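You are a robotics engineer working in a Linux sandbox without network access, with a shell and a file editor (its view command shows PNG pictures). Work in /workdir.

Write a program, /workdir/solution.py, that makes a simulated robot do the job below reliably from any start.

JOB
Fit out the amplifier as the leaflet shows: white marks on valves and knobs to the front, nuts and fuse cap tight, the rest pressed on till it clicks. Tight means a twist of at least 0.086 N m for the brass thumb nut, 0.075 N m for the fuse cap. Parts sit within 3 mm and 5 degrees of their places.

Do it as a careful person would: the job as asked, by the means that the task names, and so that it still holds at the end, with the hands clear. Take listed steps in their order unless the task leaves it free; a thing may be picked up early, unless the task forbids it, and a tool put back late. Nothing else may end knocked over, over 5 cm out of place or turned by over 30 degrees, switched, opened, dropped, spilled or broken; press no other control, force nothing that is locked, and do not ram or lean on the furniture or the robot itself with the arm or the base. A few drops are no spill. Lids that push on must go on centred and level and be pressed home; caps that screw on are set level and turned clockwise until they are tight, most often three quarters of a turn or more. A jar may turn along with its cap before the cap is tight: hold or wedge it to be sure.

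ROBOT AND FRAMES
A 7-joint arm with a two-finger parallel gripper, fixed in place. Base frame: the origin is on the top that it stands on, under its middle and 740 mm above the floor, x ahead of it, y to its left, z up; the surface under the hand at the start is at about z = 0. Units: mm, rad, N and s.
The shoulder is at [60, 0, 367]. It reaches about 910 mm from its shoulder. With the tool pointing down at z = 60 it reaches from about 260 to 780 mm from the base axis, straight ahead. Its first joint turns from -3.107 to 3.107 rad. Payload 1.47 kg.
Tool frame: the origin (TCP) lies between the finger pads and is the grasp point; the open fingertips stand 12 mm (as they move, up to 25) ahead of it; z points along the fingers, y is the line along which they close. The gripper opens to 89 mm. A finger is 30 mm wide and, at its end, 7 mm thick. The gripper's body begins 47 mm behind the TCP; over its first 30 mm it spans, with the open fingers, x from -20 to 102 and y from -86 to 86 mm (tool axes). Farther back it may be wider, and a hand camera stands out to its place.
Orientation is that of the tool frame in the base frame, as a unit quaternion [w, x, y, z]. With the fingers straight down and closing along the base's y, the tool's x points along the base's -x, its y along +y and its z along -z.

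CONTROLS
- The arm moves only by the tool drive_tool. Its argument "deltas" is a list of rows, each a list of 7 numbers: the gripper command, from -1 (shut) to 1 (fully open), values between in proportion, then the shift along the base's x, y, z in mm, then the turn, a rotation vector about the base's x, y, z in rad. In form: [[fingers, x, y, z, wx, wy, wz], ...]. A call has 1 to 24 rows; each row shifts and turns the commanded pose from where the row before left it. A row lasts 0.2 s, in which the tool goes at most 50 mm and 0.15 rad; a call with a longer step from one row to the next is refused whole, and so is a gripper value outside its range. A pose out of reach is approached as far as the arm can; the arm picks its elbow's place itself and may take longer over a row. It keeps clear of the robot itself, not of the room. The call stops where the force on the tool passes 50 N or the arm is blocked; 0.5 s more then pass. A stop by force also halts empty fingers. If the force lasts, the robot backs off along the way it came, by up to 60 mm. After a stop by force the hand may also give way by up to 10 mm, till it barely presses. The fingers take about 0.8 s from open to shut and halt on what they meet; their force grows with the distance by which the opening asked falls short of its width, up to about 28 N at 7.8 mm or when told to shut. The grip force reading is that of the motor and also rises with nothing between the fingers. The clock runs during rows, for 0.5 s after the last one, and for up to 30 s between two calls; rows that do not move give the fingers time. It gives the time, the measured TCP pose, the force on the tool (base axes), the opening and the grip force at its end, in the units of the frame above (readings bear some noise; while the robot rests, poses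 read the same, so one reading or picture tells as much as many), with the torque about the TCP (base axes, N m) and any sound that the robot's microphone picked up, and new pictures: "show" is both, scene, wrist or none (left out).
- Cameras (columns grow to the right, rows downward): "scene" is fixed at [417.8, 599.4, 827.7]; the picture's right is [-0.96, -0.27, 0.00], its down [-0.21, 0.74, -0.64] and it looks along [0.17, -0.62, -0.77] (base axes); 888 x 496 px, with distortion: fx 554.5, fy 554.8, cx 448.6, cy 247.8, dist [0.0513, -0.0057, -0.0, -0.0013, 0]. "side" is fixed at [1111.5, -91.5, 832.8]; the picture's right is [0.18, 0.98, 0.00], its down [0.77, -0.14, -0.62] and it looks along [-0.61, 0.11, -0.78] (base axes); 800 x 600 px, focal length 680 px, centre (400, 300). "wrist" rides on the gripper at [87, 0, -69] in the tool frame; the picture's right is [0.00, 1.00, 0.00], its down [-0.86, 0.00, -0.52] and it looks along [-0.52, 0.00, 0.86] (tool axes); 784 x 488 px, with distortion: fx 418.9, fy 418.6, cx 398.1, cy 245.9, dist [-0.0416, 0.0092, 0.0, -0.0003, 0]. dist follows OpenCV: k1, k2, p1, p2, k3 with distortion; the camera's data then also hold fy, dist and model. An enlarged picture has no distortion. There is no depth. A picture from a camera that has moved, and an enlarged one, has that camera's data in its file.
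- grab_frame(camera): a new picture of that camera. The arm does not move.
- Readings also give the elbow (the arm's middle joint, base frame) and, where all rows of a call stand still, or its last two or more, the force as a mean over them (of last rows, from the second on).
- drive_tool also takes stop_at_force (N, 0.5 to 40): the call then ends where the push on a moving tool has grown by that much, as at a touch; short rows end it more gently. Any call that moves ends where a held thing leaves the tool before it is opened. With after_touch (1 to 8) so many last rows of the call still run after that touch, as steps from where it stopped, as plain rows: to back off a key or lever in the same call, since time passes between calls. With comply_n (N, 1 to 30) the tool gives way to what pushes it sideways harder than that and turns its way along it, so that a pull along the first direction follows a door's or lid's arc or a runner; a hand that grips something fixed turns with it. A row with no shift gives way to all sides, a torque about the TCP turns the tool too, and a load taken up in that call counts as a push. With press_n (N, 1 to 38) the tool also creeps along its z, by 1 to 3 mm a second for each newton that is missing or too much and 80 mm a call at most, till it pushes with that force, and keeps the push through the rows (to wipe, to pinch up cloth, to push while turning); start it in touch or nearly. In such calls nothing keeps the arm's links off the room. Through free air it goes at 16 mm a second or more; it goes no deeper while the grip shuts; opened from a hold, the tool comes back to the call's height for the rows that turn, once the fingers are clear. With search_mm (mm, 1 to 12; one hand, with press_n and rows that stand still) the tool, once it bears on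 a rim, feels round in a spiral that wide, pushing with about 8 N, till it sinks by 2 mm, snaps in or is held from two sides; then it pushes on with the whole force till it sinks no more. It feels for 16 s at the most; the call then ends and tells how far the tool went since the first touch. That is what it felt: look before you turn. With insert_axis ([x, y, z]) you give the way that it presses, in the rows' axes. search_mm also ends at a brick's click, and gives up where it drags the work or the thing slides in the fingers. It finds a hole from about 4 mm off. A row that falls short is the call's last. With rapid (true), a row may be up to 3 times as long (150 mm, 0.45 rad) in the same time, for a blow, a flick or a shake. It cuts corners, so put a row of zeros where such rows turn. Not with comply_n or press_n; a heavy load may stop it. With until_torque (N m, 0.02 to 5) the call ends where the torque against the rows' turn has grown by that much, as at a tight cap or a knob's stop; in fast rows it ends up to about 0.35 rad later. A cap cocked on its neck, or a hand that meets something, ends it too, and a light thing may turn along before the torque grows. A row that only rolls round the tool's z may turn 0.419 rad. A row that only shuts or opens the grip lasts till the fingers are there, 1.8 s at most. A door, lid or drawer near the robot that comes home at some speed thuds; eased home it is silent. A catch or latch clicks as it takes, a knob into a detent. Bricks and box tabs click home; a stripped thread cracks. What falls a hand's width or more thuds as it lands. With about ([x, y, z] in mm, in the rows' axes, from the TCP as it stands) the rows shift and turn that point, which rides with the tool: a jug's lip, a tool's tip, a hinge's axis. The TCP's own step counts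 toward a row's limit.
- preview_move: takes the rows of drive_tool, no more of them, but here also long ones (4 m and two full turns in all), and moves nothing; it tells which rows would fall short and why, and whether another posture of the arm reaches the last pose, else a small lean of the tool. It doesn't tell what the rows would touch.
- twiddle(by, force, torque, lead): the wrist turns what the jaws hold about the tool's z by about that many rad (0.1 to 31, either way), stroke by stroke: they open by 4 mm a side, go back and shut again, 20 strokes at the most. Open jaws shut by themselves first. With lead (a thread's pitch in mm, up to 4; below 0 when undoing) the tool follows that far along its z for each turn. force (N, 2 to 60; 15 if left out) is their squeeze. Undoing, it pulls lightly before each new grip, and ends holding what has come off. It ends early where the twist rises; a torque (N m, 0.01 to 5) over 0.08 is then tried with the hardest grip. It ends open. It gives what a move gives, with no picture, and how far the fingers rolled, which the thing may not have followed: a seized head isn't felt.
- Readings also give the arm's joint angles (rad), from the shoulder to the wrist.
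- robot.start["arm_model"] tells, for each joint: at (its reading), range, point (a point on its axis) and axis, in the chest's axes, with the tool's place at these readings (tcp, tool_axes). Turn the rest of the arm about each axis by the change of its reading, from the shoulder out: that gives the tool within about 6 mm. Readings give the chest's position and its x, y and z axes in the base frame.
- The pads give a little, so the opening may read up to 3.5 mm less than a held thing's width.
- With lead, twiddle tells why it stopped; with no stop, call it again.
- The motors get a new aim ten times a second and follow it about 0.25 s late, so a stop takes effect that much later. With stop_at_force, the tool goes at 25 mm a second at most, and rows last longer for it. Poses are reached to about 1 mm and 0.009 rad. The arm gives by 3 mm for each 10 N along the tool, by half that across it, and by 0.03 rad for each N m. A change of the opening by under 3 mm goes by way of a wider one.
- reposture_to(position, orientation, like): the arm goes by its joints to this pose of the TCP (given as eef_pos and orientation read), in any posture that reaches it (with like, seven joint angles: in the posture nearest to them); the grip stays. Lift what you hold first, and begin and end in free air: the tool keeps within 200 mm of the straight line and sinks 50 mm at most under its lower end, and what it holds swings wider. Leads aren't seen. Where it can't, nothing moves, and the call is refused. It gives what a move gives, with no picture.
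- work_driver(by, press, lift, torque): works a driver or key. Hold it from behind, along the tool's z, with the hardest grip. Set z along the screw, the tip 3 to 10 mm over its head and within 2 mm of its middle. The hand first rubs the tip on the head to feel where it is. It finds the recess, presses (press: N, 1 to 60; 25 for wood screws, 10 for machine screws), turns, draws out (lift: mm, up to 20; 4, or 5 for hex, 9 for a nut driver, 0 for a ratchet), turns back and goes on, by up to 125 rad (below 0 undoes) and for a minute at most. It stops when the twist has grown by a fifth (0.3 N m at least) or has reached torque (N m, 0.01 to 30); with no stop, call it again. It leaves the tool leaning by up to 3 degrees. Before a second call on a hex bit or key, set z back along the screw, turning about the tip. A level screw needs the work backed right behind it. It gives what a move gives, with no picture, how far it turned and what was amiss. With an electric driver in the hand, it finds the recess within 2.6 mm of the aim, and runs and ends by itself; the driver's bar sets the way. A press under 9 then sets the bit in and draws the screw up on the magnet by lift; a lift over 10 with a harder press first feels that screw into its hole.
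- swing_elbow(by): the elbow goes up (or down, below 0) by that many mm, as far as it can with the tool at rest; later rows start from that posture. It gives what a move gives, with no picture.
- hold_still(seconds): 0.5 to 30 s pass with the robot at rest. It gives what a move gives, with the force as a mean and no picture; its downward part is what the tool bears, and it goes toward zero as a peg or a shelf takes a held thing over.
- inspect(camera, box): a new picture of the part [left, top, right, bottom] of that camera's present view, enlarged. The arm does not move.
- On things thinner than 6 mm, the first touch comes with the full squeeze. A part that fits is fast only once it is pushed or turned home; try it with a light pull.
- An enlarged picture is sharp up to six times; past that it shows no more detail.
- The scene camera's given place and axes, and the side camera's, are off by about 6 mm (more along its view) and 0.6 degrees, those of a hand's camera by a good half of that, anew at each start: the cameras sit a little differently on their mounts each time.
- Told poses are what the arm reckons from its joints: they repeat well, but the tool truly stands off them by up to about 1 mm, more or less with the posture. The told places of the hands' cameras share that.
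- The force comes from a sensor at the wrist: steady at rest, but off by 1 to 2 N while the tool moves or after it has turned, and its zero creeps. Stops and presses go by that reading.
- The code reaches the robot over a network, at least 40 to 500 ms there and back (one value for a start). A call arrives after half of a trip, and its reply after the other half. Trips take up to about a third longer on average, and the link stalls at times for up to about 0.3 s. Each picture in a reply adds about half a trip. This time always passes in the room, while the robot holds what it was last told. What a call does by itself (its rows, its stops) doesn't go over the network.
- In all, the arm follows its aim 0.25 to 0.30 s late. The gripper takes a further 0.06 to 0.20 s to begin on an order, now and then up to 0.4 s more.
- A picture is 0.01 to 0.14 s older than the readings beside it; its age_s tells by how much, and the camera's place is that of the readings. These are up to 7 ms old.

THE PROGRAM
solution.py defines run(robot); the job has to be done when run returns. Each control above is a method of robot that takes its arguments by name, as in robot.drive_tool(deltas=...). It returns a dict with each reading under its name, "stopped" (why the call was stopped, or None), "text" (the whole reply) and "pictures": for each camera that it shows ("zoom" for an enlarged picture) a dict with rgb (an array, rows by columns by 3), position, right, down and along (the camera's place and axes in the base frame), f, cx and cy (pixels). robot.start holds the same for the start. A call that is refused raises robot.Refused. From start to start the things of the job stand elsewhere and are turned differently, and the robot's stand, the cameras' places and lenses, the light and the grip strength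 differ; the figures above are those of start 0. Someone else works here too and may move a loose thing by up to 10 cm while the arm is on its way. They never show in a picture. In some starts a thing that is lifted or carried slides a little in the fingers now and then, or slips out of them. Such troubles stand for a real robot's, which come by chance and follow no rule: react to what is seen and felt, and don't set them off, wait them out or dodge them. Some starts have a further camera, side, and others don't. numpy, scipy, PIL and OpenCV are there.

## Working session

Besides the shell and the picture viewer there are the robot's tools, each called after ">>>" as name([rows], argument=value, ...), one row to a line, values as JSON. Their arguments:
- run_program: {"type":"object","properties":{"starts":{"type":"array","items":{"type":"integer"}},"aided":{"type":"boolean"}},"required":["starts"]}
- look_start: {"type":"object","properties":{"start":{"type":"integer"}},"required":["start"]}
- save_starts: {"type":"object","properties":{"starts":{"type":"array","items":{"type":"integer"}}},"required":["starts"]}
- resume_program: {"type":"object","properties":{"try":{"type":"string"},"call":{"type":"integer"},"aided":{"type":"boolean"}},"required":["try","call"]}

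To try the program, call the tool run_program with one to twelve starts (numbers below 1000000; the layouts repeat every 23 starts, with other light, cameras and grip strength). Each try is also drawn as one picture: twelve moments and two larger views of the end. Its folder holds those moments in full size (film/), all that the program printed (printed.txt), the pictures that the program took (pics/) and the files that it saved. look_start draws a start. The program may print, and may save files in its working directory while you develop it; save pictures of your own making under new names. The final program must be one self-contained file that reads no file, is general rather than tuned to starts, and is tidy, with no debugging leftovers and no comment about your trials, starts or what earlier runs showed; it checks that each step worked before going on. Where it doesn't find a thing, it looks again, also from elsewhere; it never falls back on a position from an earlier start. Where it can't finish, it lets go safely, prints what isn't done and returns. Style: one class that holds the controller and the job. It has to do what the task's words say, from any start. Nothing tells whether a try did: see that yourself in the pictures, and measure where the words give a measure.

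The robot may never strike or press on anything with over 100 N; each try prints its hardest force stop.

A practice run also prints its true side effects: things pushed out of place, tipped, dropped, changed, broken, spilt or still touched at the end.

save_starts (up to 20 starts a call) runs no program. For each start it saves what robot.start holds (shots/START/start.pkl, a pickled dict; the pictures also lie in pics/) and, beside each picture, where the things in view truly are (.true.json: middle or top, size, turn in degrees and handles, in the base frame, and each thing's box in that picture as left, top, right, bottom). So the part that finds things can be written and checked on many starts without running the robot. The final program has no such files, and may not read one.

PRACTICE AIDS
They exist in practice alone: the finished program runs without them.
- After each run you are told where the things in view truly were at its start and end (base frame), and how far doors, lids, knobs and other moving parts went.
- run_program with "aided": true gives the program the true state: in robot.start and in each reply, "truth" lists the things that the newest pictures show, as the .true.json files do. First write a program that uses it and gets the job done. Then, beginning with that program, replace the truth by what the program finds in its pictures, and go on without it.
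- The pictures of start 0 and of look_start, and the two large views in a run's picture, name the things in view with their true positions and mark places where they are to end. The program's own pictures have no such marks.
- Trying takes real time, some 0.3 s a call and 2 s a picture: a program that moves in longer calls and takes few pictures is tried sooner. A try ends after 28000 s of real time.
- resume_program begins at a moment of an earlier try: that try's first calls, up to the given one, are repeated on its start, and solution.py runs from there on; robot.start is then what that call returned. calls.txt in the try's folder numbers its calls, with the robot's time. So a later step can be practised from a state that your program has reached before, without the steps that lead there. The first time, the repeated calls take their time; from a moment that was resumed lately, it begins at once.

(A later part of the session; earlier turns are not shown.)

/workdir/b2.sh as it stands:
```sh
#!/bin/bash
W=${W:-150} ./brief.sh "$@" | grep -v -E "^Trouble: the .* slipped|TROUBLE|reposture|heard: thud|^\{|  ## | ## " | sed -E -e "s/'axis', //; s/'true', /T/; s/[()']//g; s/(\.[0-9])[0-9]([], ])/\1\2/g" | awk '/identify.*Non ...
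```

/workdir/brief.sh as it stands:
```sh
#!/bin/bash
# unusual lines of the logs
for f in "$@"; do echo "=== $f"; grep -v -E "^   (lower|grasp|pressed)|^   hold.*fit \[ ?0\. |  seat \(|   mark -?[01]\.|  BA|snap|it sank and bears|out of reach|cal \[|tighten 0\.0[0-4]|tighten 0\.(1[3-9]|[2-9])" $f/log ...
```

```bash
cd /workdir && sed -n 1320,1750p main.py
```

```text
        self.align(np.r_[point[:2], self.aim[0][2]], facing)
        if part.kind is FUSE and not part.stands:
            self.move(point - 5 * UP, facing, 3, stop_at_force=3)
            self.rise(1)
        else:
            self.descend((point, facing), part)
            self.align(point, facing)
        self.close_on(part, part.origin, facing * way.tilt, way.width - 1)
        if not self.move(self.aim[0] + 25 * UP, stride=5, stop_at_force=14):
            self.release()
            raise RuntimeError(f"the {part.kind.name} does not come free")
        part.origin, part.turn = way.origin, way.turn
        part.stands, part.mark_seen = not way.lying, False
        self.move(self.aim[0] + 25 * UP, stride=5, stop_at_force=20)
        self.measure_hold(knocked=True)
        self.set_down()
        self.clear_off(0)
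        if way.lying:
            self.find_again(part)

    def push(self, part, pose, stroke):
        """Pushes a fallen part along with shut fingers."""
        self.opening = 0.0
        self.travel(np.r_[pose[0][:2], self.safe_heights([pose])[0]], pose[1])
        self.descend(pose, part)
        self.move(pose[0] + stroke, stride=5, stop_at_force=6)
        self.move(self.aim[0] - 5 * unit(stroke))
        self.clear_off(self.aim[0][2] + 60)
        self.find_again(part)

    def find_again(self, part):
        self.loose = [other for other in self.loose if other is not part]
        self.search(part.kind)

    def make_room(self, part, seat):
        """Stands the part up where the hand can take it, or moves a neighbour out of the way."""
        def distance(other):
            return np.linalg.norm((middle_of(other) - middle_of(part))[:2])

        near = [other for other in self.loose if distance(other) < 130]
        for other in sorted(near, key=lambda other: distance(other) + 130 * (other.stands and bool(other.kind.cup))):
            way = self.best_move(other)
            if way and self.frees(part, seat, other, way):
                return self.shift(other, way)
        push = None if part.stands else self.best_push(part)
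        if not push:
            raise RuntimeError(f"there is no room to take the {part.kind.name}")
        return self.push(part, *push)

    def approach(self, kind, seat):
        """Brings the open fingers over a loose part of this kind; returns the part and the grasp."""
        for _ in range(12):
            parts = [part for part in self.loose if part.kind is kind]
            if not parts:
                raise RuntimeError(f"no {kind.name} was found")
            part = min(parts, key=lambda part: (part.stands, np.linalg.norm(part.origin - seat)))
            way, planned = self.best_grasp(part, seat), part.turn
            if not way:
                self.make_room(part, seat)
                continue
            self.opening = way.opening
            self.travel(way.pose[0] + kind.lift * UP, way.pose[1])
            self.sight(part)
            if not part.stands:
                continue
            turned = (part.turn * planned.inv()).as_rotvec()[2]
            if not kind.mark or part.mark_seen and abs(turned) < 0.2:
                way.pose = self.grasp_pose(kind, part.origin, way.yaw + turned, way.lean, way.width)
                return part, way
            if not part.mark_seen:
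                part.turn = spin(1.4) * part.turn
        raise RuntimeError(f"the {kind.name} could not be got at")

    def close_on(self, part, origin, turn, width):
        """Shuts the fingers on a part of this width, which stands at origin and turn."""
        self.touched = True
        self.grip(0)
        if abs(self.reading["opening"] - width) > 3:
            raise RuntimeError(f"the fingers did not close on the {part.kind.name}")
        part.width = self.reading["opening"]
        part.offset, part.tilt = self.in_hand(self.pose(), origin, turn)
        part.offset[1] = 0
        self.loose = [other for other in self.loose if other is not part]
        self.held = part

    def take(self, kind, seat):
        """Picks up the loose part of this kind that stands nearest to the seat."""
        part, way = self.approach(kind, seat)
        self.move(np.r_[way.pose[0][:2], self.aim[0][2]], way.pose[1])
        self.descend(way.pose, part)
        self.sight(part)
        self.align(*self.grasp_pose(kind, part.origin, heading(way.pose[1]), way.lean, way.width))
        self.close_on(part, part.origin, part.turn, way.width - 1)
        self.rise(25, 5)
        if self.measure_hold() > 5:
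            raise RuntimeError(f"the {kind.name} slid in the fingers")

    def measure_hold(self, knocked=False):
        """Finds from a picture how the held part sits in the fingers; returns how far it has slid.

        A part slides along the fingers or swings between the pads; only a knock shifts it across.
        """
        part, kind = self.held, self.held.kind
        point, facing = pose = self.pose()
        origin, turn = point + facing.apply(part.offset), facing * part.tilt
        if turn.apply(UP)[2] < 0.9:
            return 0.0
        shape = joined(kind, kind.fallen) if kind is FUSE else kind
        view = self.look_at(kind, origin - 5 * UP, turn, 14, upto=45 if kind.mark else np.inf)
        digested = digest(view, origin, 3 if kind is FUSE else 1.5)
        closing, pads = facing.apply([0, 1, 0]), point + facing.apply([0, 0, fingertip(part.width) - 8])
        slides = np.outer(range(-8, 27), facing.apply(UP))

        def refine(origin, turn, across, along, swing):
            spread = [across, 0.4, along, 0.004, swing, 0.005 * (kind is COVER)]
            return fit_pose(shape, [view], origin, turn, spread, np.array([np.cross(closing, UP), closing, UP]),
                            pivot=turn.inv().apply(pads - origin))

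        starts = []
        for angle in np.arange(-4, 5) * (0.06 if knocked else 0.03):
            swing = Rot.from_rotvec(angle * closing)
            start = pads + swing.apply(origin - pads), swing * turn
            scores = edge_match(shape, digested, *start, slides)
            starts.append((scores.max() - 0.2 * abs(angle), start[0] + slides[scores.argmax()], start[1]))
        starts.sort(key=lambda start: -start[0])
        far = max((refine(*start[1:], 0.2, 3, 0.03) for start in starts[:3]),
                  key=lambda fit: fit[2] - (fit[1] * turn.inv()).magnitude())
        near = refine(origin, turn, 0.7 if knocked else 0.3, 0.5, 0.02)
        found, turn, _ = far if far[2] > near[2] + 0.17 and np.linalg.norm(far[0] - origin) > 1.5 else near
        if part.mark_seen:
            angle, plain = find_mark(kind, view, found, turn)
            turn = turn * spin(angle * (plain > PLAIN_MARK))
        part.offset, part.tilt = self.in_hand(pose, found, turn)
        self.debug = near[2], far[2], *facing.inv().apply(found - origin)
        return np.linalg.norm(found - origin)

    # Fitting

    def foot(self):
        """Where the held part's origin is now."""
        point, facing = self.pose()
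        return point + facing.apply(self.held.offset)

    def hover(self, seat, turn):
        """Carries the held part to just over a seat."""
        part = self.held
        beside, above = self.gaps(seat + turn.apply(hull_points(part.kind)), self.obstacles())
        over = seat + (5 - above[beside < 1].min()) * UP
        twist = (self.pose()[1] * part.tilt * turn.inv()).magnitude()
        if np.linalg.norm((self.foot() - seat)[:2]) > 8 or twist > 0.3:
            self.travel(*self.bringing(part.offset, part.tilt, over + 18 * UP, turn))
            self.measure_hold()
            self.move(*self.bringing(part.offset, part.tilt, over, turn), 5, stop_at_force=4)
            self.measure_hold()

    def gap(self, seat):
        return self.foot()[2] - seat[2]

    def lower(self, seat, turn, force):
        """Lowers the held part onto its seat until it meets this force."""
        pose = self.bringing(self.held.offset, self.held.tilt, seat - (3 + 0.3 * force) * UP, turn)
        self.move(*pose, 1.5, stop_at_force=force)

    def insert(self, seat, turn, mouth):
        """Brings the held part's foot into a seat whose mouth is this high."""
        part = self.held
        inside = mouth - (2 if part.kind.thread else 4)
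        pose = self.bringing(part.offset, part.tilt, seat + (mouth + 3) * UP, turn)
        if self.gap(seat) > mouth + 8:
            self.align(np.r_[pose[0][:2], self.aim[0][2]], pose[1], part.offset)
            self.move(*pose, 5, stop_at_force=4)
        if mouth + 1 < self.gap(seat) < mouth + 8:
            self.align(*pose, part.offset)
            self.lower(seat, turn, 4)
        if self.gap(seat) > inside:
            self.measure_hold(knocked=True)
            self.lower(seat, turn, 9)
        if inside < self.gap(seat) < mouth + 4:
            self.drive([STILL] * 2, press_n=10, search_mm=4, insert_axis=[0, 0, -1])
            self.relax()
        if self.gap(seat) > inside or np.linalg.norm((self.foot() - seat)[:2]) > 5.5:
            raise RuntimeError(f"the {part.kind.name} does not go into its seat")

    def relax(self):
        """Gives way to whatever pushes the hand sideways."""
        force, moment = (np.hypot(*self.reading[name][:2]) for name in ("force", "moment"))
        if force > 2.5 or moment > 0.25:
            self.drive([STILL] * 2, comply_n=1)
        self.aim = self.pose()

    def clicked(self, since):
        """Whether a catch has taken since then, and has not let go again."""
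        sounds = re.findall("snap|pop", " ".join(self.sounds[since:]))
        return sounds[-1:] == ["snap"]

    def press_home(self, seat, since):
        """Pushes the held part down until it clicks or, if it has no catch, rests on its seat."""
        kind = self.held.kind
        for force in (8, 16, 24, 30, None):
            if self.clicked(since) if kind.catch else self.gap(seat) < 1.5:
                return
            if not force:
                raise RuntimeError(f"the {kind.name} does not go home")
            depth = max(self.gap(seat), 0) + 3 + 0.3 * force
            self.move(self.aim[0] - depth * UP, stride=1.5, stop_at_force=force)

    def mark_error(self, kind, seat, turn):
        """By how much the mark of the part under the hand is off the front."""
        if kind.cup:
            self.move(*self.grasp_pose(kind, seat + kind.lift * UP, self.front(), 0, kind.width))
        view = self.look_at(kind, seat, turn, 4, upto=45)
        origin, turn, _ = fit_pose(kind, [view], seat, turn, [0.7, 0.7, 0.3, 0, 0, 0])
        angle, plain = find_mark(kind, view, origin, turn)
        self.debug = np.degrees(angle), plain
        return angle if plain > PLAIN_MARK else 0.0

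    def press_on(self, seat, turn, since):
        """Presses the held part home and lets go, again while it is not fast or its mark is off."""
        part, kind = self.held, self.held.kind
        for _ in range(5):
            self.press_home(seat, since)
            self.release()
            hold = self.pose()
            self.rise(kind.lift, 8)
            error = self.mark_error(kind, seat, turn) if kind.mark else 0.0
            if abs(error) < MARK_PLAY and (self.clicked(since) or not kind.catch):
                return
            self.move(hold[0] + kind.lift * UP, hold[1])
            self.move(*hold, 5, stop_at_force=4)
            self.close_on(part, seat, turn * spin(error), part.width)
            since = len(self.sounds)
            if abs(error) >= MARK_PLAY:
                self.rise(5, 1)
                self.measure_hold()
                self.align(*self.bringing(part.offset, part.tilt, self.foot(), turn), part.offset)
        raise RuntimeError(f"the {kind.name} does not stay as it should")

    def release(self):
        part, self.held = self.held, None
        self.relax()
        self.grip(min(FULL_OPENING, part.width + 8))

    def stroke_range(self, kind, seat):
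        """The widest span of yaws through which the hand can turn a part on its seat."""
        obstacles, spans = self.obstacles(), [[]]
        for yaw in bearing(seat) + np.arange(-2.6, 2.61, 0.05):
            pose = self.grasp_pose(kind, seat, yaw, 0, kind.width)
            if self.clearance(pose, kind.width + 6, obstacles) > 4:
                spans[-1].append(yaw)
            else:
                spans.append([])
        span = max(spans, key=len)
        if len(span) < 8:
            raise RuntimeError(f"there is no room to turn the {kind.name}")
        return span[0], span[-1]

    def yaw(self):
        point, turn = self.pose()
        return bearing(point) + wrist_angle(point, turn)

    def roll(self, angle, step=0.4, **options):
        """Turns the upright tool about its own axis; False if that was stopped."""
        count = int(np.ceil(abs(angle) / step + 1e-9))
        free = self.drive([[0, 0, 0, 0, 0, angle / count]] * count, **options)
        self.aim = self.pose()
        return free

    def tighten(self, thread, width, last):
        """Turns on in small steps with the hardest grip; returns the highest twist.

        The sensor's zero shifts as the wrist turns, so it is read with open fingers at both ends.
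        """
        twists = [self.reading["moment"][2]]
        self.grip(0)
        while (len(twists) < 14 and self.yaw() > last
               and np.mean(twists[-2:]) < twists[0] + thread.aim + 0.01):
            self.roll(-0.045)
            twists.append(self.reading["moment"][2])
        self.grip(width + 7)
        twists -= np.linspace(twists[0], self.reading["moment"][2], len(twists))
        return np.convolve(twists, [0.5, 0.5]).max()

    def test_thread(self, thread, width, last):
        """Turns on over a whole rib of the knurl, and further while it bears; True once tight."""
        twists = []
        while self.yaw() > last + 0.15 and (len(twists) < 2 or max(twists[-2:]) > 0.05):
            twists.append(self.tighten(thread, width, last))
            if twists[-1] >= thread.aim or sum(twist > 1.25 * thread.tight for twist in twists) > 1:
                return True
        return False

    def screw_on(self, seat):
        """Turns the held part down its thread, stroke by stroke, until it is tight."""
        kind, thread, width = self.held.kind, self.held.kind.thread, self.held.width
        last, first = self.stroke_range(kind, seat)
        left, lead = self.gap(seat), thread.pitch / (2 * np.pi)
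        if self.pose()[1].apply(UP)[2] < -0.998 and last + 0.1 < self.yaw() < first + 0.3:
            left -= lead * (self.yaw() - last)
            self.roll(last - self.yaw(), 0.25, press_n=3, until_torque=0.2)
        self.held = None
        for stroke in range(int((left + 5) / lead / (first - last))):
            self.grip(width + 7)
            self.roll(first - self.yaw())
            pose = self.grasp_pose(kind, seat + max(0, left) * UP, first, 0, kind.width)
            self.move(*pose)
            self.align(*pose)
            if left < 0.7 and self.test_thread(thread, width, last):
                return
            self.grip(width - 3)
            if abs(self.reading["opening"] - width) > 2:
                raise RuntimeError(f"the {kind.name} is not on its thread")
            self.roll(last - self.yaw(), until_torque=0.2, **({} if stroke else {"press_n": 3}))
            left -= lead * (first - self.yaw())
        raise RuntimeError(f"the {kind.name} does not get tight")

    def seat_match(self, kind, seat, turn):
        """How well the picture shows a part over its seat, and how high over it."""
        heights = np.arange(-3, 16)
        digested = digest(self.look_at(kind, seat, turn), seat, 3 if kind is FUSE else 1.5)
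        scores = edge_match(kind, digested, seat, turn, np.outer(heights, UP))
        return scores.max(), heights[scores.argmax()]

    def seems_seated(self, kind, seat, turn):
        score, height = self.seat_match(kind, seat, turn)
        return score > 0.35 and height <= 3

    def check_seat(self, kind, seat, turn):
        """Counts the part as fitted if it is seen at its place, from here or from elsewhere."""
        self.fitted.append(Record(kind=kind, origin=seat, turn=self.frame))
        if not (self.seems_seated(kind, seat, turn)
                or any(self.seems_seated(kind, seat, turn) for _ in self.circle_round(seat))):
            self.fitted.pop()
            raise RuntimeError(f"the {kind.name} does not sit at its place")

    def seating(self, seat):
        """The turn with which the held part is best set on its seat."""
        part = self.held
        cost, turn = self.best_seating(part.kind, part.offset, part.tilt, part.width, seat,
                                       self.obstacles(), 1.0)
        if cost > 1000:
            raise RuntimeError(f"there is no room to set the {part.kind.name} down")
        return turn

    def fit(self, kind, seat):
        self.take(kind, seat)
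        turn, since = self.seating(seat), len(self.sounds)
        self.hover(seat, turn)
        self.seating(seat)
        self.insert(seat, turn, kind.entry - kind.rest)
        if kind.thread:
            self.screw_on(seat)
            self.rise(kind.lift, 8)
        else:
            self.press_on(seat, turn, since)
        self.check_seat(kind, seat, turn)

    def set_down(self):
        """Sets the held part down at the place that it is to have among the loose parts."""
        part, cup = self.held, self.held.kind.cup
        self.hover(part.origin, part.turn)
        if cup and part.stands:
            self.insert(part.origin, part.turn, cup.height)
        self.lower(part.origin, part.turn, 3)
        self.release()
        self.loose.append(part)

    def put_back(self):
        """Sets the held part down where it was taken from or, once away, at a free place."""
        part = self.held
        if np.linalg.norm((self.foot() - part.origin)[:2]) > 8:
            self.move(self.aim[0] + 25 * UP, stride=5, stop_at_force=20)
            self.measure_hold(knocked=True)
            x, _, z = part.tilt.apply(UP)
            way = Record(offset=part.offset, tilt=part.tilt, opening=part.width + 8, drop=2, lying=False,
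                         last_lean=np.arctan2(x, -z))
            cost, origin, turn = self.best_setting(part, way, self.obstacles())
            if cost < 1000 and part.stands:
                part.origin, part.turn = origin, turn
        self.set_down()

    def recover(self, kind):
        """Frees the hand and looks again."""
        if self.held:
            self.put_back()
            return
        self.grip(min(FULL_OPENING, max(self.opening, self.reading["opening"] + 8)))
        self.clear_off(0)
        self.survey((self.side_of(self.aim[0]),), [kind])

    def carry_out(self, kind, seat):
        """Fits one part, with a new start after each trouble."""
        for attempt in range(7):
            try:
                if attempt:
                    self.recover(kind)
                return self.fit(kind, seat)
            except RuntimeError as trouble:
                print(f"Trouble: {trouble}.")
        raise RuntimeError(f"the {kind.name} could not be fitted")

    def withdraw(self):
        """Sets down whatever is still held, and takes the hand clear."""
        if self.held:
            with suppress(RuntimeError):
                self.put_back()
        if self.held:
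            self.move(self.aim[0] - 250 * UP, stride=5, stop_at_force=3)
        self.held = None
        self.grip(min(FULL_OPENING, self.reading["opening"] + 8))
        if self.frame is not None:
            self.clear_off(280)

    def run(self):
        steps = [(kind, [x, y, kind.rest]) for kind in LEAFLET for x, y in kind.seats]
        try:
            self.read_mount()
            self.find_chassis()
            self.calibrate()
            self.overlook(0, 0)
            self.survey((1, -1), LEAFLET)
            for kind, place in steps:
                self.carry_out(kind, self.on_chassis(place))
        except (RuntimeError, self.robot.Refused) as trouble:
            print(f"Stopped: {trouble}.")
            print("Not done:", ", ".join(kind.name for kind, _ in steps[len(self.fitted):]))
        self.withdraw()


def run(robot):
    Fitter(robot).run()
```

```bash
cd /workdir && cat rig.py && grep -n -i "lens" runs/031_start119/log.txt | head -60
```

```text
from main import *
import pickle,time,os
np.set_printoptions(precision=2,suppress=True,linewidth=200)
NAMES={'transformer cover':COVER,'long fuse':FUSE,'brass thumb nut':NUT,'blue can capacitor':CAPACITOR,'small valve':SMALL_VALVE,'large valve':LARGE_VALVE,'valve guard':GUARD,'fuse cap':FUSE_CAP,'red lamp lens':LENS,'large volume knob':LARGE_KNOB,'small input knob':SMALL_KNOB}
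SHORT=dict(zip([k.name for k in LEAFLET],'cov nut cap sv lv gu fu fc le lk sk'.split()))
def true_part(t):
    k=NAMES[t['name']]
    return Record(kind=k,origin=np.array([*t['centre'][:2],12.]),turn=spin(wrap(np.radians(t['yaw']))))
def things(r):
    T=r.get('truth') or []
    return T['things'] if isinstance(T,dict) else T
class Spy:
    def __init__(s,robot): s.robot=robot; s.start=robot.start; s.Refused=robot.Refused; s.n=0; s.last=robot.start; s.log=open('trace.txt','w'); s.where=''; s.wall=-999
    def __getattr__(s,name):
        def call(**kw):
            s.n+=1; r=s.last=getattr(s.robot,name)(**kw)
            if name not in('inspect','grab_frame'):
                d=np.array(kw.get('deltas',[[0]*7])); o={k:v for k,v in kw.items() if k not in('deltas','show')}
                extra=[l for l in r['text'].split('\n') if l.startswith(('heard','stopped','out of','felt','the '))]
                print(s.n,s.where,'t',r['time'],'n',len(d),'g %.2f'%d[0,0],d[:,1:].sum(0),o,'p',r['eef_pos'],'F',r['force'],'M',r['moment'],'op',r['opening'],r['grasp_force'],'el',r.get('elbow'),name,'q',r['joint angles'],extra,file=s.log,flush=True)
                e=r['elbow']; s.wall=max(s.wall,-(e[0]+e[1])*.7071)
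                if r['stopped'] and 'changed by as much' not in r['text'] and 'torque' not in r['text']: print('      ##',r['text'].replace('\n',' | ')[-400:])
                for l in extra:
                    if l.startswith(('heard','out of','the ')) or l.startswith('stopped') and 'changed by as much' not in l and 'torque' not in l: print('      #',s.n,'t',r['time'],l[:200])
            return r
        return call
class Rig(Fitter):
    def __init__(s,robot):
        super().__init__(Spy(robot)); s.count_=0; s.debug=0,0; s.kind='x'; s.stack=[]; s.seen=[]
        for name in 'find_chassis calibrate scan sight take measure_hold hover insert lower press_home release screw_on tighten seems_seated seat_match approach align travel mark_error press_on identify search shift put_back set_down'.split(): s.wrap(name)
    def wrap(s,name):
        fn=getattr(s,name)
        def call(*a,**k):
            s.stack.append(name); s.robot.where='/'.join(s.stack)
            try: r=fn(*a,**k)
            finally: s.stack.pop(); s.robot.where='/'.join(s.stack)
            h=getattr(s,'after_'+name,None)
            if h: h(r,*a)
            return r
        setattr(s,name,call)
    def t(s): return '[%d t%.0f]'%(s.robot.n,s.reading['time'])
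    def fit(s,kind,seat):
        s.kind=SHORT[kind.name]; print(s.t(),'==',kind.name,s.loc(seat)); return super().fit(kind,seat)
    def survey(s,sides,wanted):
        old=[p.origin for p in s.loose]; super().survey(sides,wanted)
        print(s.t(),'survey',len(s.loose),'min %.2f'%min([p.score for p in s.loose]+[1]),'missing',[k.name for k in LEAFLET if s.lacks(k)],' '.join('%s(%.0f,%.0f %.2f)'%(SHORT[p.kind.name],*s.loc(p.origin)[:2],p.score) for p in s.loose if old and min(np.linalg.norm(p.origin-o) for o in old)>3))
    def reposture(s,*a):
        q=s.reading['joint angles']; super().reposture(*a)
        if s.origin is not None: print(s.t(),'reposture',q[2],q[4])
    def after_calibrate(s,r): print(s.t(),'cal',s.camera_error[:3],np.degrees(s.camera_error[3:]),s.origin,'%.2f'%np.degrees(s.front()))
    def adjust(s,S):
        r=super().adjust(S); print('  BA',len(S),'%.2f %.2f'%(r.mean(),r.max())); return r
    def after_identify(s,r,kind,point,view,patch): 
        print(s.t(),'identify',SHORT[kind.name],s.loc(point),patch.sum(),r and (s.loc(middle_of(r)),'axis',s.frame.inv().apply(r.turn.apply(UP)),'%.2f'%r.score),s.told(kind,point))
    def told(s,kind,point):
        t=s.nearest(kind,point); return t and ('true',s.loc(t['centre']),t.get('tilt'))
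    def shift(s,part,w):
        l=lambda R:np.degrees(np.arccos(min(1,-R.apply(UP)[2])))
        print(s.t(),'shift',SHORT[part.kind.name],s.loc(middle_of(part)),'yaw %.0f lean %.0f -> %.0f'%(np.degrees(heading(w.pose[1])),l(w.pose[1]),np.degrees(w.last_lean)),'to',s.loc(w.origin),'lying',w.lying,'drop %.0f cost %.0f'%(w.drop,w.cost),'off',w.offset); super().shift(part,w)
    def push(s,part,pose,stroke):
        print(s.t(),'push',s.loc(pose[0]),s.frame.inv().apply(stroke)); super().push(part,pose,stroke)
    def after_approach(s,r,kind,seat):
        part,w=r
        if w: print('   grasp',s.loc(part.origin),'turn %.1f'%np.degrees((part.turn*s.frame.inv()).as_rotvec()[2]),'yaw %.0f lean %.0f cost %.0f'%(np.degrees(w.yaw),np.degrees(w.lean),w.cost))
    def nearest(s,kind,c):
        T=[t for t in things(s.robot.last) if NAMES.get(t['name']) is kind]
        return min(T,key=lambda t:np.linalg.norm(np.array(t['centre'])-c)) if T else None
    def after_measure_hold(s,r,*a):
        p=s.held; P,R=s.pose(); turn=R*p.tilt; c=s.foot()+turn.apply(UP)*p.kind.height/2; t=s.nearest(p.kind,c)
        print('   hold',p.offset,'tilt',np.degrees((p.tilt*Rot.from_rotvec([np.pi,0,0])).as_euler('zyx')),'op',s.reading['opening'],'fit',np.array([r>1.5,*s.debug]),*(('true-est',R.inv().apply(t['centre']-c),'yaw %.1f'%np.degrees(wrap(np.radians(t['yaw'])-turn.as_euler('ZYX')[0]))) if t else ()))
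    def recover(s,kind):
        print('   TROUBLE',s.t(),'at',s.loc(s.pose()[0])); super().recover(kind)
    def after_lower(s,r,*a): print('   lower %.1f'%s.gap(a[0]),'xy',(s.foot()-a[0])[:2],s.reading['force'])
    def after_press_home(s,r,seat,*a): print('   pressed',s.foot()-seat,s.reading['force'])
    def after_mark_error(s,r,kind,seat,turn):
        t=s.nearest(kind,seat+UP*kind.height/2); print('   mark %.1f plain %.2f'%s.debug,t and t['yaw'])
    def after_tighten(s,r,*a): print(s.t(),'  tighten %.3f'%r)
    def after_seat_match(s,r,*a):
        s.debug=r
        if 'search' in s.stack: print('   seat match %.2f %d'%r)
    def after_seems_seated(s,r,kind,seat,turn):
        t=s.nearest(kind,seat+UP*kind.height/2); print(s.t(),'  seat' if r else '  UNSEATED','(%.2f %d)'%s.debug,t and (t['centre'],t['yaw']))
    def look(s,points):
        v=super().look(points); r=s.robot.last; s.count_+=1
        pic=dict(r['pictures']['zoom']); pic['rgb']=cv2.imencode('.png',pic['rgb'][:,:,::-1])[1]
        pic.update(p=s.reading['eef_pos'],q=s.reading['orientation'],opening=s.reading['opening'],joints=s.reading['joint angles'],truth=r.get('truth'),time=r.get('time'),error=s.camera_error,origin=s.origin,frame=s.frame,mount=s.mount,call=s.robot.n,
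            held=s.held and (s.held.kind.name,s.held.offset,s.held.tilt))
        pickle.dump(pic,open(f'{s.count_:03d}_{s.kind}_{s.stack[-1] if s.stack else "x"}.pkl','wb'))
        for t in things(r):
            if t['name'] in NAMES:
                k=NAMES[t['name']]; c=np.array(t['centre'])
                known=[p.origin for p in s.loose+s.fitted if p.kind is k]+([s.foot()] if s.held and s.held.kind is k else [])
                if s.loose and known and min(np.linalg.norm((c-o)[:2]) for o in known)>5 and not(s.held and s.held.kind is k) and (t['name'],tuple(c)) not in s.seen:
                    s.seen.append((t['name'],tuple(c))); print('   !!',s.t(),t['name'],s.loc(c),t.get('tilt'))
        return v
    def loc(s,p): return s.frame.inv().apply(np.array(p)-s.origin)
def load(n):
    c=pickle.load(open(n,'rb'))
    if c['rgb'].ndim<3: c['rgb']=cv2.imdecode(c['rgb'],1)[:,:,::-1].copy()
    return c
class Dropper(Rig):
    """practice only: lets go of the part on the way"""
    drop=None
    def drive(s,steps,**o):
        if s.drop is not None and s.held and 'travel' in s.stack and len(steps)>=4 and np.linalg.norm(np.sum(steps,0)[:2])>60:
            k=min(int(s.drop*len(steps)),len(steps),22); s.drop=None; w=min(1,2*(s.held.width+14)/FULL_OPENING-1)
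            steps=list(steps)+[STILL]*2
            rows=[[-1. if i<k else w,*map(float,st)] for i,st in enumerate(steps[:k+2])]
            s.note(s.robot.drive_tool(deltas=rows,show='none')); print('   DROP',s.held.kind.name,'at',s.loc(s.foot())); s.aim=s.pose()
            s.note(s.robot.drive_tool(deltas=[[w,0,0,20,0,0,0]]*2,show='none')); s.aim=s.pose()
            s.opening=0; return super().drive([STILL])
        return super().drive(steps,**o)

class Tester(Dropper):
    """practice only: drops chosen parts once"""
    plan={}
    def hover(s,seat,turn):
        k=SHORT[s.held.kind.name]
        if k in s.plan and 'set_down' not in s.stack: s.drop=s.plan.pop(k)
        return super().hover(seat,turn)
    def recover(s,kind):
        s.tries+=1
        if s.tries>3: raise KeyError
        super().recover(kind)
    def carry_out(s,kind,seat):
        s.tries=0
        try: super().carry_out(kind,seat)
        except (KeyError,RuntimeError):
            print('GIVEN UP',kind.name); s.withdraw(); s.fitted.append(Record(kind=kind,origin=seat,turn=s.frame))
            if kind is COVER: raise RuntimeError('cover')
            s.loose=[p for p in s.loose if p.stands]
139:[704 t1058] == lamp lens [-52. -54.   0.]
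147:Trouble: the lamp lens does not go home.
153:[741 t1115] == lamp lens [-52. -54.   0.]
174:Trouble: the lamp lens does not go home.
180:[794 t1209] == lamp lens [-52. -54.   0.]
```

```bash
cd /workdir && W=170 ./b2.sh runs/031_start119 | tail -60; sed -n 1,3p runs/031_start119/trace.txt | cut -c1-300
```

```text
=== runs/031_start119
[52 t82] survey 16 min 0.5 missing [] 
[578 t898] == fuse cap [-96. -54. 12.]
[695 t1048] tighten 0.095
[704 t1058] == lamp lens [-52. -54. 0.]
Trouble: the lamp lens does not go home.
 hold [ 0.2 0.8 26.2] tilt [54.8 -0.3 -0.1] op 17.3 fit [ 1. 0.4 0.6 0.0 -0.7 -1.6 ] true-est [-0.3 -0.7 -1.1] yaw -2.9
 # 764 t 1155.2 the tool went since the first touch: [-1.8, -0.2, -4.1]
 # 767 t 1160.4 heard: pop
 # 774 t 1172.9 heard: pop
 # 776 t 1176.7 heard: pop
 # 785 t 1194.1 stopped in row 8: the force on the tool passed its limit at 52 N the readings are from after the stop; the commanded pose is now the measured one
Trouble: the lamp lens does not go home.
[849 t1286] == small knob [ 70. -54. 3.]
real 2001 wall 46 fitted 16
2 find_chassis t 1.9 n 3 g 1.00 [ 7.87  9.06 70.2   0.    0.    0.  ] {} p [280.7, 253.8, 350.1] F [-0.2, 0.4, 0.2] M [-0.05, -0.03, 0.0] op 88.8 0.1 el [-9.8, -54.9, 651.0] drive_tool q [0.73, -0.478, 0.108, 2.424, 0.052, 1.19, -2.337] []
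3 find_chassis t 5.6 n 1 g 0.00 [0 0 0 0 0 0] {'position': [537.8434136332017, -47.56692318214352, 343.3296924838348], 'like': [-0.09921813836199757, -0.1, 0.0, 2.0, 0.0, 1.2, 0.000517256350956341], 'orientation': [0.00621466536654365, 0.990964230619951, -0.04945810840631853, 0.12451974573961953]} p
5 calibrate/travel t 9.6 n 12 g 1.00 [ -34.97   20.87 -154.86    0.1     0.09   -1.51] {} p [502.6, -27.2, 188.4] F [-1.4, 0.8, -0.4] M [-0.09, -0.14, 0.02] op 88.8 0.1 el [151.1, -4.0, 650.0] drive_tool q [-0.075, 0.134, 0.051, 2.32, -0.175, 0.698, 1.726] []
```

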